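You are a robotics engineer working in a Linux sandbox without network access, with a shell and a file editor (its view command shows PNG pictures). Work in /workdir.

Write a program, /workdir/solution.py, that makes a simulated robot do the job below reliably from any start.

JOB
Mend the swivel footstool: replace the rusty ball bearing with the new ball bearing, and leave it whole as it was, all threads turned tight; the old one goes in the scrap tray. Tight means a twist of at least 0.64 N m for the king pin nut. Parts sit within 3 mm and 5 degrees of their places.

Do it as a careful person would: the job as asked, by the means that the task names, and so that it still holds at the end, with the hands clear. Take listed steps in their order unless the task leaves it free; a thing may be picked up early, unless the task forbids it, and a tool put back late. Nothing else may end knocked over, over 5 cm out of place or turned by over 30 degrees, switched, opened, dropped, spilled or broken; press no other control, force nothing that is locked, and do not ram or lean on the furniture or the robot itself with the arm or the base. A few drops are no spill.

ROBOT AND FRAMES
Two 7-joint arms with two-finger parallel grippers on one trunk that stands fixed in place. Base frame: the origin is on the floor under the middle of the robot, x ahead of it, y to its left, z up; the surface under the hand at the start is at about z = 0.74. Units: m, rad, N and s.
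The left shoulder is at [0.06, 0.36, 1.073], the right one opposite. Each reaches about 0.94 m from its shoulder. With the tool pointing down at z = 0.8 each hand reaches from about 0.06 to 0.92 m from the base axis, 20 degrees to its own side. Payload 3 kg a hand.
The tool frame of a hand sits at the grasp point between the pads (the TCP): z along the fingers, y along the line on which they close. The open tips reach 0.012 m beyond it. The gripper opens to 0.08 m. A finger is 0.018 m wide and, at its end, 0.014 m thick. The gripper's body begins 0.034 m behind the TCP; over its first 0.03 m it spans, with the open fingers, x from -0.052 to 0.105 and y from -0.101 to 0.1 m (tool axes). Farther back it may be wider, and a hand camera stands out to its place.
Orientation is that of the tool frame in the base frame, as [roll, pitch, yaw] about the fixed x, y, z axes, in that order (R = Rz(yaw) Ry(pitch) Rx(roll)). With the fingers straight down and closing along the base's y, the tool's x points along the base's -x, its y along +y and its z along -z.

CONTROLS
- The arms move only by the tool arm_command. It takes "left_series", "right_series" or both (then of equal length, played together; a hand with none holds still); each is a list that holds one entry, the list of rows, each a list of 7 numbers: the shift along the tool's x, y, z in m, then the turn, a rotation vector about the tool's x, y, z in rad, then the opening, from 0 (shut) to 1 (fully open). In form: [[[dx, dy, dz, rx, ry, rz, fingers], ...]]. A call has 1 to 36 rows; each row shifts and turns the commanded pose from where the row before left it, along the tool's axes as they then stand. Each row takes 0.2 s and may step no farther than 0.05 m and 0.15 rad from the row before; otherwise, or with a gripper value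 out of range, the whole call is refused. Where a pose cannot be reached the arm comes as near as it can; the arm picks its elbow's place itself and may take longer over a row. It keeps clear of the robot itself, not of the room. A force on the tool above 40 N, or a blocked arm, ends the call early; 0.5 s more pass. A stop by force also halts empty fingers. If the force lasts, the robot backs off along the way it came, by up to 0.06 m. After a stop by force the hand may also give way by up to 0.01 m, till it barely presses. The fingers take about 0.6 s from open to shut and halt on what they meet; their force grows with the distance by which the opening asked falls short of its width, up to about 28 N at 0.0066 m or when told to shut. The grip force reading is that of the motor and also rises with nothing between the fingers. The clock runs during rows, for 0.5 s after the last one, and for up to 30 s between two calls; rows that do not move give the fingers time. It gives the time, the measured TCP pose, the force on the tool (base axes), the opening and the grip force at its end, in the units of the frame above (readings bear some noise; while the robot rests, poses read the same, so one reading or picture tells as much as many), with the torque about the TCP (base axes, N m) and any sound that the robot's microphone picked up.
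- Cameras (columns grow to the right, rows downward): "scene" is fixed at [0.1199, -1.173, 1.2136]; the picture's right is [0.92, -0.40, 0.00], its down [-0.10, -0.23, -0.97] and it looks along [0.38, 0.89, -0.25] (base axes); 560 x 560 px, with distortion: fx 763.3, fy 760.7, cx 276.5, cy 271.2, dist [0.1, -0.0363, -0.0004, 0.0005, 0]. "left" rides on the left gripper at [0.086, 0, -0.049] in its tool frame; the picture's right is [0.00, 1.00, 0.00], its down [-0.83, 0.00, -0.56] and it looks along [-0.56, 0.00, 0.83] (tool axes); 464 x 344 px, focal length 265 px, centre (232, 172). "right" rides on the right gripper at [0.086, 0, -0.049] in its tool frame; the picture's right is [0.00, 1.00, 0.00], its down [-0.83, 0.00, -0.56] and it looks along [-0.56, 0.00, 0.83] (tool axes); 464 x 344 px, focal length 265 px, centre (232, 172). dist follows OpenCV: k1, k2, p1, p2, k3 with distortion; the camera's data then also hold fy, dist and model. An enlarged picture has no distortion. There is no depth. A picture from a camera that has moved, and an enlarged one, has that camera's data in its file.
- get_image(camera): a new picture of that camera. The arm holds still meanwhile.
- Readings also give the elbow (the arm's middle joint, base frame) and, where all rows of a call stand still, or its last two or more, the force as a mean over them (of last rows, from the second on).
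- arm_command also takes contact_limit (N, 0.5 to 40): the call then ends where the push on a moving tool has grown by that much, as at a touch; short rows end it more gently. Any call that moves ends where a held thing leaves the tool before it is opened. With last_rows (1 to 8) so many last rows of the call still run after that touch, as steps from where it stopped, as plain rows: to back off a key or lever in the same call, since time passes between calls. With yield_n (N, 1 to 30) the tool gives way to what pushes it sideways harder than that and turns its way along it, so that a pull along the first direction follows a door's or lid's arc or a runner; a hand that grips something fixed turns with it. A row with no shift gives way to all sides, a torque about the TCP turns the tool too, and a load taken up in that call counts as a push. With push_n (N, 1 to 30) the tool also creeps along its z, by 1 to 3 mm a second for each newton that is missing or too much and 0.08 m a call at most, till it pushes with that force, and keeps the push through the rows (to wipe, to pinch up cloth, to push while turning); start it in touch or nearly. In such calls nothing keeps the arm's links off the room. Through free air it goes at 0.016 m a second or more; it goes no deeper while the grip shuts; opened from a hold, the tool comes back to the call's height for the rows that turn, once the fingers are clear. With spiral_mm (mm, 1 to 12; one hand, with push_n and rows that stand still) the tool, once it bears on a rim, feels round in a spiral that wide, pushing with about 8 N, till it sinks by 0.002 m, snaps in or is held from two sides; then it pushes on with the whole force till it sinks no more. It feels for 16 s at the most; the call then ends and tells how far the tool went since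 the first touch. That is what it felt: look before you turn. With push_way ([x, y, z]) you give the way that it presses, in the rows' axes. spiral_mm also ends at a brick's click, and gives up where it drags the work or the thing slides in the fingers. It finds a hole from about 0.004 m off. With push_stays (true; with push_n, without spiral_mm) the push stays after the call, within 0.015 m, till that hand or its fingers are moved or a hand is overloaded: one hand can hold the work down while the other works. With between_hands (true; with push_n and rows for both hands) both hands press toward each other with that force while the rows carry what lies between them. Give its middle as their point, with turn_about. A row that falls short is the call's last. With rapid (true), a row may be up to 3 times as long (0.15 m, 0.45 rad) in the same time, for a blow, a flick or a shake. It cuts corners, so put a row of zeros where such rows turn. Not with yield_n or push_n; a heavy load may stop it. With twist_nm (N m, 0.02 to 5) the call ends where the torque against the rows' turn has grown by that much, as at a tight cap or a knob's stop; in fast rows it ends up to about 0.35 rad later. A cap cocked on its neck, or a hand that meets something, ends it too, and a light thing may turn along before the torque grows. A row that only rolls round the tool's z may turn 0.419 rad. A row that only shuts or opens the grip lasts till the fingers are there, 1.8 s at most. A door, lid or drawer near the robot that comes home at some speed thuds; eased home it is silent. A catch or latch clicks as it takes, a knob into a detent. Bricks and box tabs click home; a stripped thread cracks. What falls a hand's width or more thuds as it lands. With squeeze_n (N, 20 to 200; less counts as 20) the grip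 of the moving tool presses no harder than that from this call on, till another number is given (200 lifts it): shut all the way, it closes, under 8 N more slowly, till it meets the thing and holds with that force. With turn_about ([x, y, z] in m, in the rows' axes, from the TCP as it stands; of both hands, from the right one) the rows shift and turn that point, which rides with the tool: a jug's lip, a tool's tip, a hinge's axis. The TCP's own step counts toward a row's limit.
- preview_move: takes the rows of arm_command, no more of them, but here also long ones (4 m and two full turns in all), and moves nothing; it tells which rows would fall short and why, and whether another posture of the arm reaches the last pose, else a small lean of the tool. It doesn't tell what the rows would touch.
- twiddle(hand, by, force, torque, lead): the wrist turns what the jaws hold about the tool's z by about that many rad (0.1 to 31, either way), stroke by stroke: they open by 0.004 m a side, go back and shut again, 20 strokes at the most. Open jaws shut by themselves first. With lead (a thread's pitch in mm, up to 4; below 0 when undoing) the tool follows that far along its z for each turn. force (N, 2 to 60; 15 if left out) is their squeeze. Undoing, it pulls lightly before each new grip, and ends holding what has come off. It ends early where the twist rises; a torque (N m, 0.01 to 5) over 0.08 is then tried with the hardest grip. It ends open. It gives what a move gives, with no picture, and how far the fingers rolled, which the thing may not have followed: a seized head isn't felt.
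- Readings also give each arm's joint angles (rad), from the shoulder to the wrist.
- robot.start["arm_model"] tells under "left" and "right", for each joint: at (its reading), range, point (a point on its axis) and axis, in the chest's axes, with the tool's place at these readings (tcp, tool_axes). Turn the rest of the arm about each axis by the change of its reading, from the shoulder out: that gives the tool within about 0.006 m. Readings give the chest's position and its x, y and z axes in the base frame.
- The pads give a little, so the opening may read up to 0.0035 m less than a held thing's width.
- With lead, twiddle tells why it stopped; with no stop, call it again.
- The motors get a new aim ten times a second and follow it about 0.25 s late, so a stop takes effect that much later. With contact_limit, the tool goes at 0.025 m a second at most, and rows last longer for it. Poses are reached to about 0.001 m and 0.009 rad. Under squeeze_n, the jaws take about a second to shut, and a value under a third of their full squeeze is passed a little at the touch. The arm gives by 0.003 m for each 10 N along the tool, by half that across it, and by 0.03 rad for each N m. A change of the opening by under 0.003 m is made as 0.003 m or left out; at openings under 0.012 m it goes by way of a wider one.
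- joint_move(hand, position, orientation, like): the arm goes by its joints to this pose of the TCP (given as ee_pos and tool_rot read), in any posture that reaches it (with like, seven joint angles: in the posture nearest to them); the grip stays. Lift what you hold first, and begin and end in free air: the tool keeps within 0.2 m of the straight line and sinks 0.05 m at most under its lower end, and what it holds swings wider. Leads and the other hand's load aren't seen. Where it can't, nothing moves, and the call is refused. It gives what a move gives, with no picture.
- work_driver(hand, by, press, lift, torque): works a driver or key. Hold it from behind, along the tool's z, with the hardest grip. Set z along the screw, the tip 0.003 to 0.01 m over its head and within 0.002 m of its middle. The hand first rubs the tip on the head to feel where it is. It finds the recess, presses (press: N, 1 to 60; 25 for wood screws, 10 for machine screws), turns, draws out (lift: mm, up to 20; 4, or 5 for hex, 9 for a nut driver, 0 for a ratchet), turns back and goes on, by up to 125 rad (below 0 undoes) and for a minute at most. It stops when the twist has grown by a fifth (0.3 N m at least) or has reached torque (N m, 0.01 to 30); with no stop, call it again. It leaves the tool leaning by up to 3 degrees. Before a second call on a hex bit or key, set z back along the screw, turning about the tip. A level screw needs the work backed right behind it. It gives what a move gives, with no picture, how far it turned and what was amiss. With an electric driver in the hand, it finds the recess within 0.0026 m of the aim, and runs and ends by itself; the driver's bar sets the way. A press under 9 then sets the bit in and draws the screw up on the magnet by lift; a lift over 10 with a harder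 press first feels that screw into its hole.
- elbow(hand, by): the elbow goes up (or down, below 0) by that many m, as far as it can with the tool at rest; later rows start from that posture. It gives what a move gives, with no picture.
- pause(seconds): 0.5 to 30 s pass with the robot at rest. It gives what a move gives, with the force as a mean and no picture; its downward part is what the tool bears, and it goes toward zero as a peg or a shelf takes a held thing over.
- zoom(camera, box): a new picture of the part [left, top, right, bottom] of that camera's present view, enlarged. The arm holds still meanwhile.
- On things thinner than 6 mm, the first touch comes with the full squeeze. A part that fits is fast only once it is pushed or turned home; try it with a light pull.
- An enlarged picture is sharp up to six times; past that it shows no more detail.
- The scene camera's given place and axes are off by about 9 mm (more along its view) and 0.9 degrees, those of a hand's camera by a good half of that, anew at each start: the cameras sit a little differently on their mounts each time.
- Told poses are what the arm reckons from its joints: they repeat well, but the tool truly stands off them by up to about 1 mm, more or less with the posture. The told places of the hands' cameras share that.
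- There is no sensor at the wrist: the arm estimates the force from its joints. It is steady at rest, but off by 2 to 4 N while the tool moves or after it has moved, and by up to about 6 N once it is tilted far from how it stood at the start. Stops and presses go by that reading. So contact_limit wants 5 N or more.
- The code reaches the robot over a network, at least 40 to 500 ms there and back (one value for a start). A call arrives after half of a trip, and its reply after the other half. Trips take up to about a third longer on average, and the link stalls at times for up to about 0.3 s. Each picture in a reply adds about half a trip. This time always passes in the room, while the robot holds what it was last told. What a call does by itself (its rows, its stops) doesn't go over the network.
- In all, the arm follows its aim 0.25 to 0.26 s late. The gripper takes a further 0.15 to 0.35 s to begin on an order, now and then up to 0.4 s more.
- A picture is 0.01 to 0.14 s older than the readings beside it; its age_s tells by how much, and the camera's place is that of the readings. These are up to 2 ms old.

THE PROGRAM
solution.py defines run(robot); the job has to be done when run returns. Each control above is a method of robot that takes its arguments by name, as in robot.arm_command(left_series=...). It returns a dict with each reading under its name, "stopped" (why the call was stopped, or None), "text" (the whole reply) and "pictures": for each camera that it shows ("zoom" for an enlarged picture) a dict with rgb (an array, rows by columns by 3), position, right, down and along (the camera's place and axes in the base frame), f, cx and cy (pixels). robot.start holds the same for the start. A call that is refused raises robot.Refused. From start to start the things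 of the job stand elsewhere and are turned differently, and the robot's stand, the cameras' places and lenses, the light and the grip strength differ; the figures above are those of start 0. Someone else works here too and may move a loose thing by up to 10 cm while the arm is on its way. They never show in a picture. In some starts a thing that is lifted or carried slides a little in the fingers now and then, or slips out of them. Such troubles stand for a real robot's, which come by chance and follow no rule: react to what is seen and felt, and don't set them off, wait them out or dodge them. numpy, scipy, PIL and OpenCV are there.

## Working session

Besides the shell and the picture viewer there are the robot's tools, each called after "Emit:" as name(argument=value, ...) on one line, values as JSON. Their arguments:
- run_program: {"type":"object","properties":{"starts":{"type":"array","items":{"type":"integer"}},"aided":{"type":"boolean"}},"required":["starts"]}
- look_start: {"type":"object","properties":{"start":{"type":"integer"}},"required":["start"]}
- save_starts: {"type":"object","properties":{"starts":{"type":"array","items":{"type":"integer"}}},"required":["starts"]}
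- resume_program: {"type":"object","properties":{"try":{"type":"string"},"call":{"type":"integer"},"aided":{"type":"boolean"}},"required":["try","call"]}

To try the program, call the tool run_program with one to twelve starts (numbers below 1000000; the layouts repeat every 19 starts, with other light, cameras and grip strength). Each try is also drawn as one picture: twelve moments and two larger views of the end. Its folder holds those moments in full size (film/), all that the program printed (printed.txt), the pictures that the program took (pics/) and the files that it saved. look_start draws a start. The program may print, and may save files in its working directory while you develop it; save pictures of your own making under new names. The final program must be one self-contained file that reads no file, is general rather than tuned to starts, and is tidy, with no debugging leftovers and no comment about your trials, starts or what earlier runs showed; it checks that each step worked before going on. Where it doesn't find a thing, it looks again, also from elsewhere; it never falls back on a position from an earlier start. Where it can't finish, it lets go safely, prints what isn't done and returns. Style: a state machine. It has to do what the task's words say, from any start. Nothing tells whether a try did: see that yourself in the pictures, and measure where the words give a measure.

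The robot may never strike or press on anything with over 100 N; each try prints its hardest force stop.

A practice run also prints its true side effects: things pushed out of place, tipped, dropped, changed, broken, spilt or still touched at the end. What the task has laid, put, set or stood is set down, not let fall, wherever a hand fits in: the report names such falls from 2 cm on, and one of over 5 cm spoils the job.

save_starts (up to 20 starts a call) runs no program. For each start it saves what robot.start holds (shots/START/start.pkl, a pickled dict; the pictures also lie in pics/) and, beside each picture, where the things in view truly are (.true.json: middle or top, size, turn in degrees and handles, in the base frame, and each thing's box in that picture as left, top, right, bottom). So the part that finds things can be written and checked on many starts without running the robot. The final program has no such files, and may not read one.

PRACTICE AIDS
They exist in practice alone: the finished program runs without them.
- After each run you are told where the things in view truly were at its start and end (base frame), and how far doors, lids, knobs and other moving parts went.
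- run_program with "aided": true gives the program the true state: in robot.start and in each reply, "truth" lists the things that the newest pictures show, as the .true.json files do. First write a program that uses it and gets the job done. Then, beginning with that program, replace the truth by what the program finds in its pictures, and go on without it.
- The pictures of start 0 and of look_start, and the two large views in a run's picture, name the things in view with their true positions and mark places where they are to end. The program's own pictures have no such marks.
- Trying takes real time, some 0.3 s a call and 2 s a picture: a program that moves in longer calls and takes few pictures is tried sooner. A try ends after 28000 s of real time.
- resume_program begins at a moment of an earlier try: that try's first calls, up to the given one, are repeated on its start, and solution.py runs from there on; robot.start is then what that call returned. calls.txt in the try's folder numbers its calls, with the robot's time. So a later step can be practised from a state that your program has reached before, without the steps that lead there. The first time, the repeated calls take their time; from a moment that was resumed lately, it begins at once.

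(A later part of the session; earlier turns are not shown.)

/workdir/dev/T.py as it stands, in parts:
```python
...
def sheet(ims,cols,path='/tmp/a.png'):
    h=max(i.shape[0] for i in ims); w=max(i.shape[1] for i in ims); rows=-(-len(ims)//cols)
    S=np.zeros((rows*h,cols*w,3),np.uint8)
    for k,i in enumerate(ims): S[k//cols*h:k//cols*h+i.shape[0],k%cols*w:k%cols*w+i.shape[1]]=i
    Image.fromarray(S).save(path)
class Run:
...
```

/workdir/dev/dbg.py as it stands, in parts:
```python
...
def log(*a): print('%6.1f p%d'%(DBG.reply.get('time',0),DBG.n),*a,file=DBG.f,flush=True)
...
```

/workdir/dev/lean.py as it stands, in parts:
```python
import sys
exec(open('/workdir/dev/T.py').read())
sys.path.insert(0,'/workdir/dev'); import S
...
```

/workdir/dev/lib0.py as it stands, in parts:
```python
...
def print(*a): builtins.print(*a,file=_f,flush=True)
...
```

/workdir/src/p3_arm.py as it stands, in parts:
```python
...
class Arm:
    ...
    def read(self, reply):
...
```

```bash
cd /workdir; cat > /tmp/lg.sh <<'E'
#!/bin/bash
# lg.sh run from to : condensed log
grep -a -v "^ *[0-9.]* p[0-9]* \(tint\|other way\|candidates\|SOUND\|sight left cross\|strokes\|weave\|press \|eased\)" /workdir/runs/$1/log.txt | awk -v a=${2:-0} -v b=${3:-99999} '$1>=a && $1<=b' | cut -c1-190
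E
chmod +x /tmp/lg.sh; /tmp/lg.sh 040_start2 | sed -n '/INDUCED DROP spanner/,$p' | head -30; echo ======; /tmp/lg.sh 040_start18 | sed -n '/INDUCED DROP spanner/,$p' | head -70
```

```text
 247.2 p50 INDUCED DROP spanner (787.5 228.8 941.4|54.6° t1.9) (742.4 160.7 933.6|-125.5° t0.3) stool (785.2 166.8 885.5|-19.5° t0.0)
 251.8 p50 SETBACK the spanner slipped out of the fingers 
 251.8 p50 STATE recover call 157 real 351 rss 117
 259.3 p52 sight left spanner (775.5 151.4 742.5|-122.1° t1.0) q0.45 off [0.9 0.8 6.1] TRUE(824 255 815 -132.0° tilt 42)
 259.3 p53 sight left spanner (659.8 352.9 742.2|-12.8° t4.3) q0.28 off [-2.2  0.7  2.4] TRUE(824 255 815 -132.0° tilt 42)
 259.3 p54 sight left spanner (779.5 205.5 879.8|-136.9° t43.1) q0.89 off [0.8 1.  2.4] TRUE(824 255 815 -132.0° tilt 42)
 289.2 p55 sight left spanner (782.6 209.0 885.6|-138.5° t45.9) q0.87 off [3.1 3.4 5.8] TRUE(824 255 815 -132.0° tilt 42)
 289.2 p55 both views (779.6 204.9 878.8|-135.7° t42.4) [0.93 0.8 ] low 1.8
 296.8 p56 STATE tidy call 170 real 473 rss 131
 296.8 p56 drag spanner (779.6 204.9 878.8|-135.7° t42.4) left (788.0 223.3 876.9|19.4° t0.0) [-20.71  77.27  -0.  ]
 306.3 p56 pressed (788.1 224.3 885.2|19.7° t0.2) [0.6 0.7 0.1]
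 312.6 p56 dragged (765.8 300.2 837.5|19.4° t1.1) [-1.1 -1.8  7. ]
 315.9 p56 STATE recover call 176 real 498 rss 131
 321.1 p58 sight left spanner (765.4 206.5 749.2|-153.7° t1.4) q0.70 off [-0.3  0.1  0.7] TRUE(844 252 766 -155.0° tilt 16)
 329.3 p59 sight left spanner (763.0 218.0 754.8|-156.9° t10.9) q0.57 off [-2.4 11.5  5.6] TRUE(844 252 766 -155.0° tilt 16)
 329.3 p59 both views (763.7 213.7 786.3|-157.3° t19.0) [0.79 0.75] low 1.7
 335.4 p61 STATE tidy call 186 real 539 rss 131
 335.4 p61 STUCK the spanner is out of reach
 335.4 p61 STATE finish call 186 real 541 rss 131
 341.1 p61 FINISH ['the rusty bearing is not in the tray', 'the new bearing is not in the stool', 'the nut is not tightened', 'the spanner is not back in its place', 'the seat is not back on
 341.1 p61 END real 547
======
 238.5 p47 INDUCED DROP spanner (784.8 296.0 937.4|67.8° t1.1) (756.6 218.4 929.0|-112.4° t0.4) stool (799.0 235.0 884.2|-5.9° t0.0)
 243.1 p47 SETBACK the spanner slipped out of the fingers 
 243.1 p47 STATE recover call 149 real 346 rss 114
 248.5 p49 sight left spanner (806.3 224.8 752.5|-107.1° t1.8) q0.52 off [-0.6 -0.7  0.1] TRUE(825 338 814 -115.0° tilt 42)
 248.5 p50 sight left spanner (797.4 273.7 874.9|-120.6° t42.2) q0.89 off [-0.2  1.3  4.1] TRUE(825 338 814 -115.0° tilt 42)
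 278.2 p51 sight left spanner (797.8 275.3 878.1|-123.7° t46.1) q0.92 off [0.4 1.5 3.2] TRUE(825 338 814 -115.0° tilt 42)
 278.2 p51 both views (797.3 274.3 877.1|-121.1° t43.0) [0.92 0.76] low 1.4
 285.3 p52 STATE tidy call 159 real 454 rss 131
 285.3 p52 drag spanner (797.3 274.3 877.1|-121.1° t43.0) left (793.1 297.7 878.8|25.1° t0.0) [-80.   0.  -0.]
 294.4 p52 pressed (793.1 298.5 884.1|25.3° t0.1) [-1.1 -1.5  0.1]
 300.8 p52 dragged (713.7 298.0 839.2|25.6° t0.6) [ 3.1 -2.4  5.8]
 304.2 p52 STATE recover call 164 real 487 rss 131
 307.4 p54 sight left spanner (855.2 206.3 785.2|-13.2° t56.8) q0.48 off [ 1.8  2.5 -3.8] TRUE(829 337 767 -128.0° tilt 21)
 342.0 p55 sight left spanner (847.0 197.3 801.0|-15.0° t67.8) q0.20 off [-8.3 -9.  15.8] TRUE(829 337 767 -128.0° tilt 21)
 350.6 p56 sight left spanner (783.6 207.6 898.8|175.3° t42.9) q0.46 off [-10.3   4.6  12.6] TRUE(829 337 767 -128.0° tilt 21)
 362.5 p57 sight left spanner (786.7 211.4 910.8|167.2° t51.2) q0.33 off [ 3.1  3.8 12.1] TRUE(829 337 767 -128.0° tilt 21)
 382.9 p59 sight left spanner (779.6 270.3 712.4|-128.6° t2.8) q0.61 off [ 1.7  0.  -6.2] TRUE(829 337 767 -128.0° tilt 21)
 382.9 p60 sight left spanner (777.1 269.6 741.3|-129.7° t18.0) q0.62 off [  1.4  -1.7 -22.4] TRUE(829 337 767 -128.0° tilt 21)
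 382.9 p61 sight left spanner (575.0 506.8 774.0|-175.4° t27.6) q0.26 off [ 3.9 -2.4  6.4] TRUE(829 337 767 -128.0° tilt 21)
 382.9 p62 sight left spanner (794.0 217.2 847.8|-8.5° t60.7) q0.39 off [-2.8 -2.3 -7.1] TRUE(829 337 767 -128.0° tilt 21)
 412.4 p64 sight left spanner (833.0 363.5 731.1|52.7° t0.4) q0.35 off [-3.   0.  -5.7] TRUE(829 337 767 -128.0° tilt 21)
 412.4 p65 sight left spanner (858.3 55.8 772.4|87.8° t1.5) q0.36 off [ 4.8 -3.1  2. ] TRUE(829 337 767 -128.0° tilt 21)
 412.4 p66 sight left spanner (898.2 215.1 725.6|0.0° t2.1) q0.36 off [-5.9 -1.4 -9. ] TRUE(829 337 767 -128.0° tilt 21)
 412.4 p67 sight left spanner (885.5 409.0 737.6|36.9° t71.8) q0.53 off [ 2.6 -2.6  9.3] TRUE(829 337 767 -128.0° tilt 21)
 445.7 p68 sight left spanner (888.2 407.2 754.3|33.7° t72.1) q0.50 off [ 2.7 -1.7 16.8] TRUE(829 337 767 -128.0° tilt 21)
 445.7 p68 both views (884.6 415.1 720.4|40.8° t61.7) [0.42 0.41] low -37.5
 449.1 p69 sight left spanner (863.4 86.5 817.6|88.6° t18.7) q0.36 off [-0.   3.7  0.9] TRUE(829 337 767 -128.0° tilt 21)
 449.1 p70 sight left spanner (801.0 320.3 751.7|71.7° t33.2) q0.41 off [ 1.1  3.5 -5.2] TRUE(829 337 767 -128.0° tilt 21)
 456.1 p72 sight left spanner (801.4 263.9 717.8|-126.0° t2.3) q0.75 off [  2.8 -12.9  -3.2] TRUE(829 337 767 -128.0° tilt 21)
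 456.1 p73 sight left spanner (835.9 25.8 738.8|-106.7° t0.2) q0.24 off [ 0.9 -1.  -2.7] TRUE(829 337 767 -128.0° tilt 21)
 456.1 p74 sight left spanner (800.3 277.8 718.6|-110.1° t78.7) q0.41 off [ 9.2  4.  -1.1] TRUE(829 337 767 -128.0° tilt 21)
 456.1 p75 sight left spanner (780.0 93.4 781.6|-87.0° t46.1) q0.42 off [  7.8 -10.6 -20.6] TRUE(829 337 767 -128.0° tilt 21)
 456.1 p76 sight left spanner (816.9 34.8 819.0|-102.1° t19.9) q0.33 off [3.4 0.2 3.9] TRUE(829 337 767 -128.0° tilt 21)
 491.3 p78 sight left spanner (788.3 256.7 757.1|82.3° t1.8) q0.42 off [-3.8 -0.4  5.6] TRUE(829 337 767 -128.0° tilt 21)
 491.3 p79 sight left spanner (787.0 273.7 777.1|-119.4° t76.9) q0.53 off [-16.3   0.1  20.7] TRUE(829 337 767 -128.0° tilt 21)
 491.3 p80 sight left spanner (727.2 241.6 754.6|159.3° t43.1) q0.44 off [0.9 0.  0.5] TRUE(829 337 767 -128.0° tilt 21)
 491.3 p81 sight left spanner (503.6 468.9 812.8|-160.0° t16.6) q0.27 off [-0.3 -9.5 16.2] TRUE(829 337 767 -128.0° tilt 21)
 527.9 p83 sight left spanner (790.6 246.4 751.0|-122.0° t7.9) q0.66 off [-0.2 -1.5 -0.4] TRUE(829 337 767 -128.0° tilt 21)
 527.9 p84 sight left spanner (526.6 503.4 743.0|14.9° t0.1) q0.19 off [-1.2 -0.8 -0.4] TRUE(829 337 767 -128.0° tilt 21)
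 527.9 p85 sight left spanner (497.2 490.8 756.7|-168.1° t1.0) q0.27 off [-0.5  0.3 -0.5] TRUE(829 337 767 -128.0° tilt 21)
 527.9 p86 sight left spanner (785.4 254.7 766.9|-128.3° t17.4) q0.83 off [-11.   13.4  29.4] TRUE(829 337 767 -128.0° tilt 21)
 568.1 p87 sight left spanner (768.5 271.5 749.6|-130.8° t20.9) q0.61 off [-16.9  16.8 -17.3] TRUE(829 337 767 -128.0° tilt 21)
 568.1 p87 both views (774.5 265.3 791.9|-131.0° t22.1) [0.85 0.51] low 2.8
 574.6 p89 STATE tidy call 237 real 1275 rss 137
 574.6 p89 drag spanner (774.5 265.3 791.9|-131.0° t22.1) left (851.4 371.9 779.0|-59.1° t18.0) [-56.57  56.57  -0.  ]
 592.5 p89 STATE recover call 242 real 1287 rss 137
 601.0 p91 sight left spanner (767.9 275.1 725.1|-132.7° t2.6) q0.57 off [ -1.4   5.6 -17.1] TRUE(832 337 767 -131.0° tilt 20)
 601.0 p92 sight left spanner (769.4 273.1 738.7|-132.6° t15.8) q0.61 off [-2.1 -4.7 -9.8] TRUE(832 337 767 -131.0° tilt 20)
 640.8 p93 sight left spanner (773.9 284.5 739.1|-133.0° t20.3) q0.50 off [ 4.4 11.3  0.4] TRUE(832 337 767 -131.0° tilt 20)
 640.8 p93 both views (778.6 276.9 796.7|-134.6° t29.9) [0.44 0.28] low -11.7
 652.0 p94 sight left spanner (842.4 330.5 755.0|-146.0° t66.6) q0.33 off [2.4 5.  5. ] TRUE(832 337 767 -131.0° tilt 20)
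 652.0 p95 sight left spanner (784.3 218.4 844.9|-6.3° t53.1) q0.39 off [-2.6 -0.3 -2.9] TRUE(832 337 767 -131.0° tilt 20)
 663.7 p97 sight left spanner (928.6 40.7 768.8|168.6° t1.1) q0.32 off [-7.   7.5  7. ] TRUE(832 337 767 -131.0° tilt 20)
 663.7 p98 sight left spanner (1030.3 21.9 829.1|-7.0° t41.3) q0.46 off [-4.9  3.2 27. ] TRUE(832 337 767 -131.0° tilt 20)
 663.7 p99 sight left spanner (817.0 183.9 896.7|-13.4° t18.2) q0.51 off [ 1.3  1.9 -3.4] TRUE(832 337 767 -131.0° tilt 20)
 697.1 p100 sight left spanner (819.3 202.1 884.6|-7.1° t3.9) q0.38 off [  2.3  18.3 -12. ] TRUE(832 337 767 -131.0° tilt 20)
 715.2 p102 sight left spanner (844.8 -113.8 737.4|-88.8° t1.2) q0.35 off [ 0.4 -1.1  3.4] TRUE(832 337 767 -131.0° tilt 20)
 715.2 p103 sight left spanner (868.6 377.5 761.1|45.5° t0.7) q0.35 off [ 0.2  2.  -1.4] TRUE(832 337 767 -131.0° tilt 20)
 715.2 p104 sight left spanner (772.9 242.2 838.3|-130.8° t12.9) q0.47 off [-1.1  0.1 -1.1] TRUE(832 337 767 -131.0° tilt 20)
 749.5 p105 sight left spanner (781.7 266.0 856.8|-126.7° t22.7) q0.36 off [ 8.8 23.8 18.5] TRUE(832 337 767 -131.0° tilt 20)
 753.9 p106 sight left spanner (892.7 434.7 698.6|51.6° t20.6) q0.54 off [ -2.6  12.  -21.2] TRUE(832 337 767 -131.0° tilt 20)
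 753.9 p107 sight left spanner (803.3 23.7 865.2|-102.6° t12.6) q0.36 off [-0.5 -0.1  0. ] TRUE(832 337 767 -131.0° tilt 20)
 761.7 p109 sight left spanner (901.3 404.5 745.5|50.5° t1.4) q0.55 off [-0.8  6.  -0.6] TRUE(832 337 767 -131.0° tilt 20)
 761.7 p110 sight left spanner (717.7 250.4 732.4|177.2° t1.4) q0.32 off [ 5.6 -0.5 -7.6] TRUE(832 337 767 -131.0° tilt 20)
 761.7 p111 sight left spanner (841.2 187.4 739.1|-106.5° t1.3) q0.24 off [-2.1 -2.6 -5.7] TRUE(832 337 767 -131.0° tilt 20)
 761.7 p112 sight left spanner (911.2 403.3 720.3|47.0° t33.1) q0.55 off [ 13.5   8.  -14.8] TRUE(832 337 767 -131.0° tilt 20)
 761.7 p113 sight left spanner (700.4 253.4 711.9|177.0° t20.6) q0.37 off [-6.   1.8 -9.7] TRUE(832 337 767 -131.0° tilt 20)
 761.7 p114 sight left spanner (834.6 195.0 765.8|-136.8° t38.8) q0.31 off [ 0.9 -0.4 -0.6] TRUE(832 337 767 -131.0° tilt 20)
 795.4 p116 sight left spanner (514.5 588.0 730.0|32.7° t2.9) q0.35 off [ 0.4 -4.   4.7] TRUE(832 337 767 -131.0° tilt 20)
 795.4 p117 sight left spanner (647.6 520.8 759.9|16.4° t1.3) q0.24 off [ 1.7 -1.9  3.6] TRUE(832 337 767 -131.0° tilt 20)
```

```bash
cd /workdir; for s in 4 5; do echo "====== $s"; /tmp/lg.sh 040_start$s | sed -n '/INDUCED DROP spanner/,$p' | grep -a -v "sight left spanner\|sight right spanner\|STATE" | head -64; done
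```

```text
====== 4
 241.7 p51 INDUCED DROP spanner (779.8 178.7 892.4|-10.7° t1.6) (698.3 191.0 884.6|168.8° t0.5) stool (676.7 189.9 884.7|-85.3° t0.0)
 246.2 p51 SETBACK the spanner slipped out of the fingers 
 262.1 p54 both views (731.4 187.4 781.6|163.3° t23.1) [0.93 0.95] low -1.9
 269.9 p55 drag spanner (731.4 187.4 781.6|163.3° t23.1) left (861.0 161.0 773.1|166.0° t25.0) [-69.28 -40.    -0.  ]
 282.9 p55 left STOP stopped in row 23 (left hand): the arm was blocked (forearm on something outside); the commanded pose is now the measured one (859.3 160.6 794.8|165.8° t25.5) [ 1.1 -0.3
 282.9 p55 SETBACK the left hand met something on its way down 
 294.6 p58 both views (730.4 187.4 778.2|163.9° t20.6) [0.85 0.9 ] low 0.8
 301.3 p59 drag spanner (730.4 187.4 778.2|163.9° t20.6) left (860.6 161.0 773.6|-164.0° t25.0) [-69.28 -40.    -0.  ]
 315.1 p59 left STOP stopped in row 5 (left hand): the arm was blocked (forearm on something outside); the commanded pose is now the measured one (863.2 158.0 791.9|-164.0° t25.9) [ 1.5 -0.7
 315.1 p59 pressed (863.2 158.0 791.9|-164.0° t25.9) [ 1.5 -0.7 -0.5]
 317.4 p59 left STOP stopped in row 5 (left hand): the arm was blocked (forearm on something outside); the commanded pose is now the measured one (864.9 153.5 806.4|-163.6° t26.8) [ 3.5 -1.3
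 317.4 p59 dragged (864.9 153.5 806.4|-163.6° t26.8) [ 3.5 -1.3  0.3]
 407.3 p72 both views (731.3 188.3 781.3|163.7° t19.9) [0.87 0.71] low 2.8
 412.9 p73 drag spanner (731.3 188.3 781.3|163.7° t19.9) left (861.3 161.6 775.7|-163.9° t25.0) [-69.28 -40.    -0.  ]
 427.5 p73 left STOP stopped in row 9 (left hand): the arm was blocked (forearm on something outside); the commanded pose is now the measured one (865.4 160.0 791.2|-163.4° t25.6) [ 1.  -0.9
 427.5 p73 pressed (865.4 160.0 791.2|-163.4° t25.6) [ 1.  -0.9 -0.6]
 429.0 p73 left STOP stopped in row 5 (left hand): the arm was blocked (forearm on something outside); the commanded pose is now the measured one (867.6 156.4 793.8|-163.1° t26.5) [ 2.1  0.2
 429.0 p73 dragged (867.6 156.4 793.8|-163.1° t26.5) [ 2.1  0.2 -0.2]
 489.1 p81 both views (731.4 187.7 779.6|163.4° t22.3) [0.7  0.96] low -1.3
 496.8 p82 drag spanner (731.4 187.7 779.6|163.4° t22.3) left (885.6 154.1 772.9|166.0° t25.0) [-69.28 -40.    -0.  ]
 512.5 p82 left STOP stopped in row 9 (left hand): the arm was blocked (forearm on something outside); the commanded pose is now the measured one (892.4 153.1 783.2|166.3° t25.8) [ 1.7  0.2 
 512.5 p82 pressed (892.4 153.1 783.2|166.3° t25.8) [ 1.7  0.2 -1.7]
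 513.8 p82 left STOP stopped in row 4 (left hand): the arm was blocked (forearm on something outside); the commanded pose is now the measured one (896.2 151.7 784.8|166.8° t26.5) [ 3.5  0.3 
 513.8 p82 dragged (896.2 151.7 784.8|166.8° t26.5) [ 3.5  0.3 -2.6]
 595.1 p91 both views (731.6 187.6 780.2|163.5° t22.0) [0.69 0.94] low -0.9
 602.9 p92 drag spanner (731.6 187.6 780.2|163.5° t22.0) left (883.4 152.2 772.7|165.8° t25.0) [-69.28 -40.    -0.  ]
 619.1 p92 left STOP stopped in row 12 (left hand): the arm was blocked (forearm on something outside); the commanded pose is now the measured one (891.1 150.5 782.0|165.9° t25.9) [1.3 0.4 0
 619.1 p92 pressed (891.1 150.5 782.0|165.9° t25.9) [1.3 0.4 0.7]
 620.7 p92 left STOP stopped in row 5 (left hand): the arm was blocked (forearm on something outside); the commanded pose is now the measured one (893.8 148.3 784.7|166.4° t26.9) [ 1.5 -0.2 
 620.7 p92 dragged (893.8 148.3 784.7|166.4° t26.9) [ 1.5 -0.2  1.3]
 677.4 p97 both views (730.9 188.1 779.9|163.6° t21.5) [0.65 0.93] low 1.2
 685.2 p98 drag spanner (730.9 188.1 779.9|163.6° t21.5) left (885.4 154.5 774.9|166.0° t25.0) [-69.28 -40.    -0.  ]
 718.2 p101 both views (732.1 187.6 781.0|163.4° t22.3) [0.86 0.92] low -0.5
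 726.0 p102 drag spanner (732.1 187.6 781.0|163.4° t22.3) left (870.5 150.6 773.5|-164.5° t25.0) [-69.28 -40.    -0.  ]
 740.7 p102 left STOP stopped in row 9 (left hand): the arm was blocked (forearm on something outside); the commanded pose is now the measured one (877.1 147.2 788.6|-163.9° t26.2) [ 3.6 -0.
 740.7 p102 pressed (877.1 147.2 788.6|-163.9° t26.2) [ 3.6 -0.1 -0.5]
 742.2 p102 left STOP stopped in row 5 (left hand): the arm was blocked (forearm on something outside); the commanded pose is now the measured one (880.8 145.2 790.4|-163.5° t26.8) [ 3.2 -0.
 742.2 p102 dragged (880.8 145.2 790.4|-163.5° t26.8) [ 3.2 -0.7 -0.4]
 803.9 p110 both views (731.2 188.0 779.9|163.4° t22.5) [0.78 0.94] low -0.8
 811.8 p111 drag spanner (731.2 188.0 779.9|163.4° t22.5) left (885.4 154.1 773.5|166.0° t25.0) [-69.28 -40.    -0.  ]
 846.1 p114 both views (732.0 188.2 782.0|163.4° t19.6) [0.87 0.92] low 0.2
 850.7 p115 drag spanner (732.0 188.2 782.0|163.4° t19.6) left (871.6 142.3 771.0|-165.0° t25.0) [-69.28 -40.    -0.  ]
 866.0 p115 left STOP stopped in row 11 (left hand): the arm was blocked (forearm on something outside); the commanded pose is now the measured one (877.3 139.9 784.5|-164.8° t25.9) [ 2.1 -0
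 866.0 p115 pressed (877.3 139.9 784.5|-164.8° t25.9) [ 2.1 -0.7 -0.1]
 867.8 p115 left STOP stopped in row 7 (left hand): the arm was blocked (forearm on something outside); the commanded pose is now the measured one (878.8 135.0 784.4|-164.3° t27.0) [ 1.4 -1.
 867.8 p115 dragged (878.8 135.0 784.4|-164.3° t27.0) [ 1.4 -1.   0.3]
 933.1 p122 both views (731.3 188.2 779.1|163.7° t18.4) [0.71 0.9 ] low -0.6
 941.0 p123 drag spanner (731.3 188.2 779.1|163.7° t18.4) left (861.0 161.3 772.2|166.1° t25.0) [-69.28 -40.    -0.  ]
 955.9 p123 left STOP stopped in row 5 (left hand): the arm was blocked (forearm on something outside); the commanded pose is now the measured one (861.6 160.1 788.6|165.7° t25.6) [ 0.3 -1.3
 955.9 p123 pressed (861.6 160.1 788.6|165.7° t25.6) [ 0.3 -1.3  0.9]
 957.5 p123 left STOP stopped in row 6 (left hand): the arm was blocked (forearm on something outside); the commanded pose is now the measured one (864.4 155.2 793.4|166.0° t27.1) [ 1.3 -1.3
 957.5 p123 dragged (864.4 155.2 793.4|166.0° t27.1) [ 1.3 -1.3  0.8]
1047.1 p130 both views (731.0 188.9 777.3|163.0° t28.4) [0.8  0.75] low -1.0
1052.8 p131 drag spanner (731.0 188.9 777.3|163.0° t28.4) left (861.2 161.8 773.9|166.1° t25.0) [-69.28 -40.    -0.  ]
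1065.9 p131 left STOP stopped in row 23 (left hand): the arm was blocked (forearm on something outside); the commanded pose is now the measured one (858.1 160.6 796.2|166.3° t25.7) [ 0.8  1.
1065.9 p131 SETBACK the left hand met something on its way down 
1078.0 p134 both views (733.1 187.4 781.5|163.3° t21.1) [0.9 0.9] low 0.0
1084.9 p135 drag spanner (733.1 187.4 781.5|163.3° t21.1) left (862.7 160.3 774.0|-164.0° t25.0) [-69.28 -40.    -0.  ]
1099.2 p135 left STOP stopped in row 7 (left hand): the arm was blocked (forearm on something outside); the commanded pose is now the measured one (865.8 158.2 791.5|-163.5° t25.8) [ 2.  -0.
1099.2 p135 pressed (865.8 158.2 791.5|-163.5° t25.8) [ 2.  -0.8  0.3]
1100.7 p135 left STOP stopped in row 5 (left hand): the arm was blocked (forearm on something outside); the commanded pose is now the measured one (867.7 155.0 794.5|-163.1° t26.7) [2.4 0.  
1100.7 p135 dragged (867.7 155.0 794.5|-163.1° t26.7) [2.4 0.  0.2]
1154.1 p139 both views (732.2 188.1 779.0|163.5° t21.0) [0.65 0.92] low 0.6
1162.0 p140 drag spanner (732.2 188.1 779.0|163.5° t21.0) left (884.3 152.2 773.6|165.8° t25.0) [-69.28 -40.    -0.  ]
====== 5
 227.1 p47 INDUCED DROP spanner (772.7 362.7 942.4|52.5° t2.4) (724.7 295.7 933.4|-127.7° t1.1) stool (769.6 299.2 884.7|-82.7° t0.0)
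 231.7 p47 SETBACK the spanner slipped out of the fingers 
 266.8 p51 both views (759.0 318.8 894.8|-125.2° t48.7) [0.92 0.83] low 1.6
 272.8 p52 drag spanner (759.0 318.8 894.8|-125.2° t48.7) left (761.1 333.3 894.5|-2.2° t0.0) [-80.   0.  -0.]
 280.0 p52 pressed (761.6 334.6 907.7|-2.2° t0.1) [-0.2  1.9  4.2]
 286.3 p52 dragged (682.1 334.4 885.3|-2.1° t0.6) [ 5.2 -2.2  8.9]
 300.6 p55 both views (691.0 335.0 772.7|-151.4° t1.9) [0.86 0.61] low 24.7
 305.9 p57 drag spanner (691.0 335.0 772.7|-151.4° t1.9) left (826.5 418.6 788.4|-85.6° t35.0) [-77.27  20.71  -0.  ]
 341.4 p60 both views (689.3 338.0 773.2|-153.8° t4.9) [0.81 0.85] low 13.4
 347.4 p61 drag spanner (689.3 338.0 773.2|-153.8° t4.9) left (703.1 360.9 786.5|-59.9° t35.0) [-77.27  20.71  -0.  ]
 405.0 p65 both views (691.0 335.9 770.4|-151.2° t2.9) [0.98 0.59] low 23.1
 410.4 p66 drag spanner (691.0 335.9 770.4|-151.2° t2.9) left (826.3 419.7 788.2|-85.6° t35.0) [-77.27  20.71  -0.  ]
 446.5 p69 both views (688.8 338.9 773.8|-153.5° t2.6) [0.94 0.8 ] low 24.4
 452.2 p70 drag spanner (688.8 338.9 773.8|-153.5° t2.6) left (702.5 361.8 788.2|-59.8° t35.0) [-77.27  20.71  -0.  ]
 487.1 p73 both views (689.5 338.4 774.0|-152.7° t1.2) [0.97 0.85] low 24.3
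 494.5 p74 drag spanner (689.5 338.4 774.0|-152.7° t1.2) left (702.9 361.5 787.8|-59.9° t35.0) [-77.27  20.71  -0.  ]
 555.5 p78 both views (690.6 337.0 774.6|-151.1° t1.5) [0.96 0.85] low 24.4
 562.9 p79 drag spanner (690.6 337.0 774.6|-151.1° t1.5) left (825.7 421.2 788.6|-85.4° t35.0) [-77.27  20.71  -0.  ]
 598.9 p82 both views (689.7 338.1 774.5|-152.0° t3.9) [0.96 0.87] low 24.2
 604.6 p83 drag spanner (689.7 338.1 774.5|-152.0° t3.9) left (702.9 361.4 789.1|-59.9° t35.0) [-77.27  20.71  -0.  ]
 671.3 p87 both views (690.7 336.8 774.1|-150.8° t3.0) [0.93 0.76] low 25.3
 677.6 p88 drag spanner (690.7 336.8 774.1|-150.8° t3.0) left (825.3 421.8 789.8|-85.4° t35.0) [-77.27  20.71  -0.  ]
 714.0 p91 both views (690.3 337.3 773.5|-151.1° t1.8) [0.97 0.86] low 24.1
 720.5 p92 drag spanner (690.3 337.3 773.5|-151.1° t1.8) left (703.1 360.8 787.6|-59.9° t35.0) [-77.27  20.71  -0.  ]
 758.6 p95 both views (691.2 335.9 774.2|-149.7° t3.4) [0.92 0.72] low 24.2
 766.0 p96 drag spanner (691.2 335.9 774.2|-149.7° t3.4) left (824.2 423.4 789.0|-85.3° t35.0) [-77.27  20.71  -0.  ]
 803.2 p99 both views (692.4 336.8 773.6|-149.6° t2.2) [0.97 0.86] low 24.3
 809.5 p100 drag spanner (692.4 336.8 773.6|-149.6° t2.2) left (825.2 424.6 788.6|-85.2° t35.0) [-77.27  20.71  -0.  ]
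 870.4 p104 both views (691.0 338.9 774.9|-151.1° t2.4) [0.92 0.67] low 24.9
 877.8 p105 drag spanner (691.0 338.9 774.9|-151.1° t2.4) left (703.7 362.3 789.1|-59.8° t35.0) [-77.27  20.71  -0.  ]
 912.9 p108 both views (691.9 337.9 773.7|-150.0° t2.3) [0.97 0.87] low 24.5
 920.3 p109 drag spanner (691.9 337.9 773.7|-150.0° t2.3) left (825.3 424.7 788.8|-85.2° t35.0) [-77.27  20.71  -0.  ]
 955.8 p112 both views (690.4 340.3 773.9|-152.1° t4.0) [0.84 0.86] low 14.0
 961.8 p113 drag spanner (690.4 340.3 773.9|-152.1° t4.0) left (703.6 363.5 786.6|-59.7° t35.0) [-77.27  20.71  -0.  ]
 998.3 p116 both views (690.7 339.6 773.3|-150.7° t3.7) [0.94 0.83] low 23.7
1004.6 p117 drag spanner (690.7 339.6 773.3|-150.7° t3.7) left (703.3 363.1 787.9|-59.7° t35.0) [-69.28  40.    -0.  ]
1042.2 p120 both views (692.4 338.3 773.8|-149.0° t2.9) [0.95 0.82] low 24.1
1049.6 p121 drag spanner (692.4 338.3 773.8|-149.0° t2.9) left (824.2 424.2 788.6|-85.2° t35.0) [-69.28  40.    -0.  ]
1086.6 p124 both views (691.3 339.6 772.8|-150.0° t3.3) [0.94 0.84] low 24.0
1094.1 p125 drag spanner (691.3 339.6 772.8|-150.0° t3.3) left (703.6 363.3 787.4|-59.7° t35.0) [-69.28  40.    -0.  ]
1131.2 p128 both views (692.0 338.4 774.3|-148.7° t4.4) [0.97 0.86] low 23.8
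1138.1 p129 drag spanner (692.0 338.4 774.3|-148.7° t4.4) left (823.3 425.2 788.8|-85.1° t35.0) [-77.27  20.71  -0.  ]
1172.6 p132 both views (690.8 340.4 775.0|-149.8° t2.9) [0.93 0.75] low 25.1
1178.2 p133 drag spanner (690.8 340.4 775.0|-149.8° t2.9) left (703.1 364.1 789.4|-59.6° t35.0) [-77.27  20.71  -0.  ]
1240.2 p137 both views (691.6 338.9 774.9|-148.6° t2.4) [0.93 0.8 ] low 24.8
1247.7 p138 drag spanner (691.6 338.9 774.9|-148.6° t2.4) left (822.8 425.8 789.2|-85.1° t35.0) [-69.28  40.    -0.  ]
1281.6 p141 both views (690.7 340.2 774.3|-149.1° t10.7) [0.77 0.63] low 14.4
1288.4 p142 drag spanner (690.7 340.2 774.3|-149.1° t10.7) left (822.8 428.8 780.5|-84.9° t18.0) [-77.27  20.71  -0.  ]
1346.5 p146 both views (688.6 344.0 773.5|-152.2° t2.6) [0.93 0.79] low 24.1
1352.8 p147 drag spanner (688.6 344.0 773.5|-152.2° t2.6) left (701.8 367.2 787.9|-59.4° t35.0) [-80.   0.  -0.]
1389.8 p150 both views (689.7 343.2 774.6|-150.5° t5.6) [0.82 0.78] low 17.4
1395.4 p151 drag spanner (689.7 343.2 774.6|-150.5° t5.6) left (702.2 366.7 786.3|-59.4° t35.0) [-69.28  40.    -0.  ]
1451.2 p155 both views (691.1 341.2 774.3|-148.9° t2.1) [0.97 0.89] low 24.9
1457.6 p156 drag spanner (691.1 341.2 774.3|-148.9° t2.1) left (822.8 430.7 789.2|-114.7° t0.0) [-69.28  40.    -0.  ]
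1491.1 p159 both views (690.6 340.8 774.5|-148.8° t3.0) [0.92 0.74] low 25.1
1498.5 p160 drag spanner (690.6 340.8 774.5|-148.8° t3.0) left (822.2 430.4 789.7|-114.7° t0.0) [-69.28  40.    -0.  ]
1508.8 p160 SETBACK the left hand met something on its way down 
1527.8 p163 both views (690.9 341.2 773.8|-148.9° t1.2) [0.93 0.9 ] low 24.5
1535.2 p164 drag spanner (690.9 341.2 773.8|-148.9° t1.2) left (822.6 430.7 788.5|-114.7° t0.0) [-69.28  40.    -0.  ]
1545.4 p164 SETBACK the left hand met something on its way down 
1562.6 p167 both views (690.6 341.2 774.4|-148.9° t2.4) [0.95 0.8 ] low 24.2
1568.8 p168 drag spanner (690.6 341.2 774.4|-148.9° t2.4) left (822.3 430.7 788.7|-114.7° t0.0) [-69.28  40.    -0.  ]
1601.5 p171 both views (690.7 340.5 775.3|-148.7° t2.5) [0.91 0.67] low 25.2
1609.0 p172 drag spanner (690.7 340.5 775.3|-148.7° t2.5) left (822.1 430.4 789.7|-114.7° t0.0) [-69.28  40.    -0.  ]
```

```bash
cd /workdir; for s in 23 7 54; do echo "====== $s"; /tmp/lg.sh 040_start$s | sed -n '/INDUCED DROP spanner/,$p' | grep -a -v "sight left spanner\|sight right spanner\|STATE" | head -50; grep -a "sight left spanner" runs/040_start$s/log.txt | tail -1 | cut -c1-160; done
```

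```text
====== 23
 259.0 p50 INDUCED DROP spanner (734.8 214.0 939.7|-11.1° t1.4) (654.1 226.7 931.6|168.7° t0.4) stool (676.7 189.7 884.7|-86.1° t0.0)
 263.8 p50 SETBACK the spanner slipped out of the fingers 
 298.0 p54 both views (706.8 198.1 859.3|174.4° t46.0) [0.62 0.35] low -14.8
 402.4 p63 both views (710.7 198.7 882.2|155.0° t48.7) [0.75 0.93] low -0.6
 410.8 p64 drag spanner (710.7 198.7 882.2|155.0° t48.7) left (731.2 199.0 880.6|-43.5° t0.0) [-20.71 -77.27  -0.  ]
 421.1 p64 pressed (732.3 197.7 881.8|-43.4° t0.0) [ 1.  -0.2  2.5]
 427.5 p64 dragged (710.9 121.4 851.4|-43.5° t0.0) [-0.5 -0.3  3.5]
 567.9 p80 both views (706.8 163.1 755.9|173.1° t48.4) [0.6  0.43] low -2.5
 573.3 p82 drag spanner (706.8 163.1 755.9|173.1° t48.4) left (865.4 149.2 774.3|165.3° t25.0) [-56.57 -56.57  -0.  ]
 592.0 p82 left STOP stopped in row 14 (left hand): the arm was blocked (forearm on something outside); the commanded pose is now the measured one (874.2 146.6 784.8|165.3° t26.3) [-0.2  0. 
 592.0 p82 pressed (874.2 146.6 784.8|165.3° t26.3) [-0.2  0.   1.7]
 594.7 p82 left STOP stopped in row 6 (left hand): the arm was blocked (forearm on something outside); the commanded pose is now the measured one (878.3 141.2 798.0|166.0° t27.3) [2.1 0.8 1.
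 594.7 p82 dragged (878.3 141.2 798.0|166.0° t27.3) [2.1 0.8 1.4]
1344.7 p178 STUCK the spanner is nowhere to be seen
1381.9 p178 FINISH ['the rusty bearing is not in the tray', 'the new bearing is not in the stool', 'the nut is not tightened', 'the spanner is not back in its place', 'the seat is not back o
1381.9 p178 END real 2863
1281.9 p171 sight left spanner (637.5 189.0 961.6|-90.8° t52.7) q0.41 off [ -3.5 -13.4  31.7] TRUE(797 157 757 173.0° tilt 90)
====== 7
 206.9 p47 INDUCED DROP spanner (638.5 203.1 940.9|-5.5° t2.2) (557.3 208.0 932.3|174.5° t0.6) stool (584.8 172.1 884.7|-19.7° t0.0)
 211.2 p47 SETBACK the spanner slipped out of the fingers 
 222.9 p50 both views (614.6 190.0 775.2|174.6° t8.4) [0.82 0.9 ] low 0.2
 245.2 p52 lowered False 0.6 tips 3.2
 246.8 p52 closed on spanner 0.0163 24.2 (149.5 3.2 33.9|0.0° t15.0) [ 0.2 -0.6 -1.4]
 269.3 p53 grip spanner (154.9 6.9 26.0|0.0° t12.0) q0.00 slide [3.8 3.8 0. ] 3.0° w 0.0163 TRUE(659 413 784 33.0° tilt 2)
 272.6 p53 set down spanner False 3.2 (735.0 462.1 746.4|32.1° t0.0)
 297.9 p57 lowered False 0.4 tips 2.0
 299.7 p57 closed on spanner 0.0174 25.2 (-81.8 -2.8 -7.6|-179.9° t0.0) [-0.8  1.  -0.9]
 304.3 p58 grip spanner (-81.3 -2.6 -5.8|-179.7° t1.3) q0.92 slide [ 0.6  0.6 -0.1] 1.3° w 0.0174 TRUE(659 411 929 33.0° tilt 1)
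 307.6 p58 INDUCED DROP spanner (650.6 285.1 939.6|-61.4° t0.9) (609.4 355.1 932.7|118.9° t0.5) stool (584.8 172.1 884.7|-19.7° t0.0)
 312.0 p58 SETBACK the spanner slipped out of the fingers 
 638.2 p98 both views (689.5 200.8 743.7|-71.5° t65.5) [0.46 0.38] low -16.1
1015.5 p151 STUCK the spanner is nowhere to be seen
1045.1 p151 FINISH ['the rusty bearing is not in the tray', 'the new bearing is not in the stool', 'the nut is not tightened', 'the spanner is not back in its place', 'the seat is not back o
1045.1 p151 END real 2315
 957.9 p144 sight left spanner (587.3 172.0 876.3|165.8° t40.4) q0.35 off [ 0.  -0.   1.6] TRUE(663 286 756 108.0° tilt 90)
====== 54
 257.2 p51 INDUCED DROP spanner (602.0 373.5 939.6|84.9° t1.8) (597.7 290.9 932.0|-95.6° t0.5) stool (633.8 317.4 884.9|-49.3° t0.0)
 261.7 p51 SETBACK the spanner slipped out of the fingers 
 372.2 p68 both views (621.1 341.1 892.8|-103.3° t52.1) [0.88 0.91] low 1.0
 394.0 p70 lowered False 0.7 tips 18.1
 395.8 p70 closed on spanner 0.0163 45.1 (134.8 -1.7 71.7|0.3° t30.2) [ 2.6  0.  -1.5]
 398.6 p70 INDUCED DROP spanner (627.7 446.5 814.0|-108.1° t26.4) (620.6 341.1 924.2|-102.9° t52.7) stool (633.8 317.4 884.9|-49.3° t0.0)
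 403.2 p70 SETBACK the spanner slipped out of the fingers 
 445.0 p75 both views (621.4 341.1 892.4|-101.4° t50.9) [0.91 0.87] low 1.0
 467.9 p77 lowered False 0.9 tips 19.5
 469.6 p77 closed on spanner 0.0166 45.0 (135.5 -2.9 70.4|-0.3° t29.8) [ 0.2  0.5 -1.3]
 476.4 p77 left STOP stopped in row 4 (left hand): the held thing left the tool; the commanded pose is now the measured one (626.5 479.9 910.8|-104.7° t25.1) [ 0.7 -0.2 -0.7]
 476.4 p77 SETBACK the spanner slipped out of the fingers 
 521.2 p83 both views (625.6 337.0 862.3|-75.5° t51.8) [0.52 0.62] low -5.1
 524.7 p84 drag spanner (625.6 337.0 862.3|-75.5° t51.8) left (630.1 359.2 864.1|-60.1° t0.0) [20.71 77.27 -0.  ]
 532.1 p84 pressed (630.3 360.0 888.6|-60.2° t0.0) [ 0.4  1.5 -0.6]
 538.5 p84 dragged (650.8 434.5 838.0|-59.8° t0.8) [ 2.1 -3.7  7.4]
 739.4 p115 both views (645.8 363.2 758.7|-87.7° t56.9) [0.76 0.61] low -1.4
 743.3 p117 drag spanner (645.8 363.2 758.7|-87.7° t56.9) left (640.8 511.8 781.8|14.6° t0.0) [ 0. 80. -0.]
 943.4 p144 both views (644.8 363.6 763.3|-87.4° t56.4) [0.74 0.7 ] low 2.6
 946.7 p145 drag spanner (644.8 363.6 763.3|-87.4° t56.4) left (641.2 512.5 782.1|44.7° t0.0) [ 0. 80. -0.]
1144.5 p175 both views (645.1 363.7 760.7|-87.6° t57.0) [0.74 0.65] low 0.6
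1147.8 p176 drag spanner (645.1 363.7 760.7|-87.6° t57.0) left (640.4 512.4 782.3|-15.3° t0.0) [ 0. 80. -0.]
1205.4 p179 both views (645.2 363.3 760.8|-87.7° t57.2) [0.73 0.74] low 0.7
1208.0 p180 drag spanner (645.2 363.3 760.8|-87.7° t57.2) left (641.4 512.2 781.3|74.7° t0.0) [ 0. 80. -0.]
1796.1 p269 both views (645.2 363.6 761.0|-86.9° t58.4) [0.75 0.62] low -0.9
1799.6 p270 drag spanner (645.2 363.6 761.0|-86.9° t58.4) left (640.8 512.5 778.9|-45.3° t0.0) [ 0. 80. -0.]
1999.9 p299 both views (642.8 363.8 766.4|-87.8° t51.5) [0.72 0.71] low -1.0
2003.2 p300 drag spanner (642.8 363.8 766.4|-87.8° t51.5) left (644.4 492.5 774.7|-77.2° t0.0) [20.71 77.27 -0.  ]
2017.9 p300 pressed (645.3 492.8 774.7|-77.2° t0.1) [ 0.2 -0.3  0. ]
2024.3 p300 dragged (667.6 570.5 760.2|-77.2° t0.2) [ 0.6 -0.4  7.6]
2045.4 p303 both views (660.3 429.7 744.9|-91.5° t3.4) [0.88 0.96] low -2.6
2064.8 p306 lowered False 0.6 tips 2.1
2066.6 p306 closed on spanner 0.017 45.2 (-82.1 -2.3 -7.6|-179.8° t0.2) [ 0.2 -0.1 -0.3]
2073.1 p307 grip spanner (-81.7 -3.0 -5.8|-179.5° t1.4) q0.91 slide [ 0.6 -0.3 -0. ] 1.3° w 0.017 TRUE(662 531 930 -91.0° tilt 1)
2075.7 p307 INDUCED DROP spanner (604.2 372.5 941.1|84.0° t1.9) (598.8 291.2 932.6|-95.5° t0.5) stool (633.8 317.4 884.9|-49.3° t0.0)
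2080.2 p307 SETBACK the spanner slipped out of the fingers 
2092.9 p310 both views (653.8 364.2 775.7|-78.9° t8.1) [0.84 0.86] low 1.6
2111.7 p312 lowered False -0.4 tips 13.4
2113.4 p312 closed on spanner 0.017 45.0 (84.6 3.1 -4.8|0.1° t0.3) [0.1 1.5 0.2]
2129.2 p313 grip spanner (58.3 10.1 -23.2|0.1° t12.8) q0.00 slide [-23.2   6.9   0. ] 12.6° w 0.017 TRUE(398 240 783 72.0° tilt 4)
2133.2 p313 set down spanner False 2.8 (424.2 326.1 746.4|71.4° t0.0)
2159.9 p317 lowered False 0.9 tips 2.5
2161.7 p317 closed on spanner 0.017 45.6 (-82.0 -1.8 -8.3|179.8° t0.1) [ 0.   0.4 -0.6]
2165.9 p317 left STOP stopped in row 5 (left hand): the held thing left the tool; the commanded pose is now the measured one (400.7 248.5 891.2|-108.6° t0.2) [ 0.8 -0.4 -1.7]
2165.9 p317 SETBACK the spanner slipped out of the fingers 
2183.3 p320 both views (421.2 330.8 749.1|73.6° t1.1) [0.96 0.92] low 0.0
2199.1 p323 lowered False 0.1 tips 1.6
2200.8 p323 closed on spanner 0.017 45.0 (-81.8 -1.3 -7.6|179.8° t0.2) [ 1.2  1.  -0.2]
2205.8 p323 left STOP stopped in row 7 (left hand): the held thing left the tool; the commanded pose is now the measured one (399.2 249.9 939.3|-106.5° t0.3) [ 1.2  0.5 -0.8]
2205.8 p323 SETBACK the spanner slipped out of the fingers 
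2229.7 p329 sight left spanner (407.7 336.1 748.2|82.7° t0.0) q0.92 off [ 0.8 -0.4  1.8] TRUE(397 245 745 83.0° tilt 1)
```

```bash
cd /workdir; cat > /tmp/v.py <<'E'
exec(open('/workdir/dev/T.py').read())
ims=[]
for run,lo,cnt in (('040_start23',83,6),('040_start7',59,6),('040_start54',52,4)):
    r=Run('/workdir/runs/'+run)
    ns=[m['n'] for m in r.meta if m['n']>=lo and m['f']<270][:cnt]; print(run,ns)
    for n in ns:
        im=np.array(Image.open(r.fs[n-1]).convert('RGB')); cv2.putText(im,run[4:]+' %d'%n,(3,16),0,0.55,(255,255,0),1,cv2.LINE_AA); ims.append(im)
sheet(ims,4)
E
python3 /tmp/v.py; /tmp/lg.sh 040_start54 260 375 | cut -c1-150
```

```text
040_start23 [83, 89, 97, 100, 105, 110]
040_start7 [59, 64, 67, 72, 76, 79]
040_start54 [52, 59, 65, 71]
 261.7 p51 SETBACK the spanner slipped out of the fingers 
 261.7 p51 STATE recover call 153 real 374 rss 118
 268.2 p53 sight left spanner (453.7 459.9 758.0|-6.6° t0.3) q0.29 off [ -4.6  -0.3 -12. ] TRUE(623 401 822 -93.0° tilt 129)
 268.2 p54 sight left spanner (418.2 446.2 755.3|-177.9° t0.6) q0.27 off [ 1.7 -7.7  3.1] TRUE(623 401 822 -93.0° tilt 129)
 268.2 p55 sight left spanner (656.5 282.2 761.3|-81.9° t31.8) q0.50 off [ 1.9 -0.4 -8.5] TRUE(623 401 822 -93.0° tilt 129)
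 300.7 p56 sight left spanner (650.8 266.8 766.8|-79.5° t28.6) q0.14 off [ -5.7 -15.4   5.5] TRUE(623 401 822 -93.0° tilt 129)
 305.7 p57 sight left spanner (555.3 481.0 767.2|0.3° t57.6) q0.29 off [-7.7  0.6 -5.4] TRUE(623 401 822 -93.0° tilt 129)
 305.7 p58 sight left spanner (460.7 450.5 771.3|-15.8° t5.8) q0.36 off [ 0.8 -0.   3.4] TRUE(623 401 822 -93.0° tilt 129)
 310.5 p60 sight left spanner (500.9 532.3 756.4|-179.2° t1.4) q0.28 off [1.2 0.1 0. ] TRUE(623 401 822 -93.0° tilt 129)
 310.5 p61 sight left spanner (426.4 437.1 761.5|-176.2° t2.5) q0.27 off [ 2.9 -6.9  2. ] TRUE(623 401 822 -93.0° tilt 129)
 310.5 p62 sight left spanner (499.9 548.7 730.1|169.8° t23.3) q0.33 off [ 0.1 -1.4  2.4] TRUE(623 401 822 -93.0° tilt 129)
 310.5 p63 sight left spanner (560.4 518.9 764.4|16.0° t21.5) q0.39 off [-2.9 -1.7  3.1] TRUE(623 401 822 -93.0° tilt 129)
 310.5 p64 sight left spanner (589.3 383.9 765.0|147.6° t52.6) q0.38 off [ 3.8 -1.5 -1.5] TRUE(623 401 822 -93.0° tilt 129)
 342.8 p66 sight left spanner (562.1 291.7 762.7|-112.4° t3.2) q0.36 off [-1.2  0.1  3.8] TRUE(623 401 822 -93.0° tilt 129)
 342.8 p67 sight left spanner (621.8 341.6 895.2|-102.6° t51.5) q0.87 off [0.1 0.7 4.2] TRUE(623 401 822 -93.0° tilt 129)
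 372.2 p68 sight left spanner (620.6 340.0 891.3|-102.2° t50.9) q0.90 off [-1.2 -1.6 -3.9] TRUE(623 401 822 -93.0° tilt 129)
 372.2 p68 both views (621.1 341.1 892.8|-103.3° t52.1) [0.88 0.91] low 1.0
```

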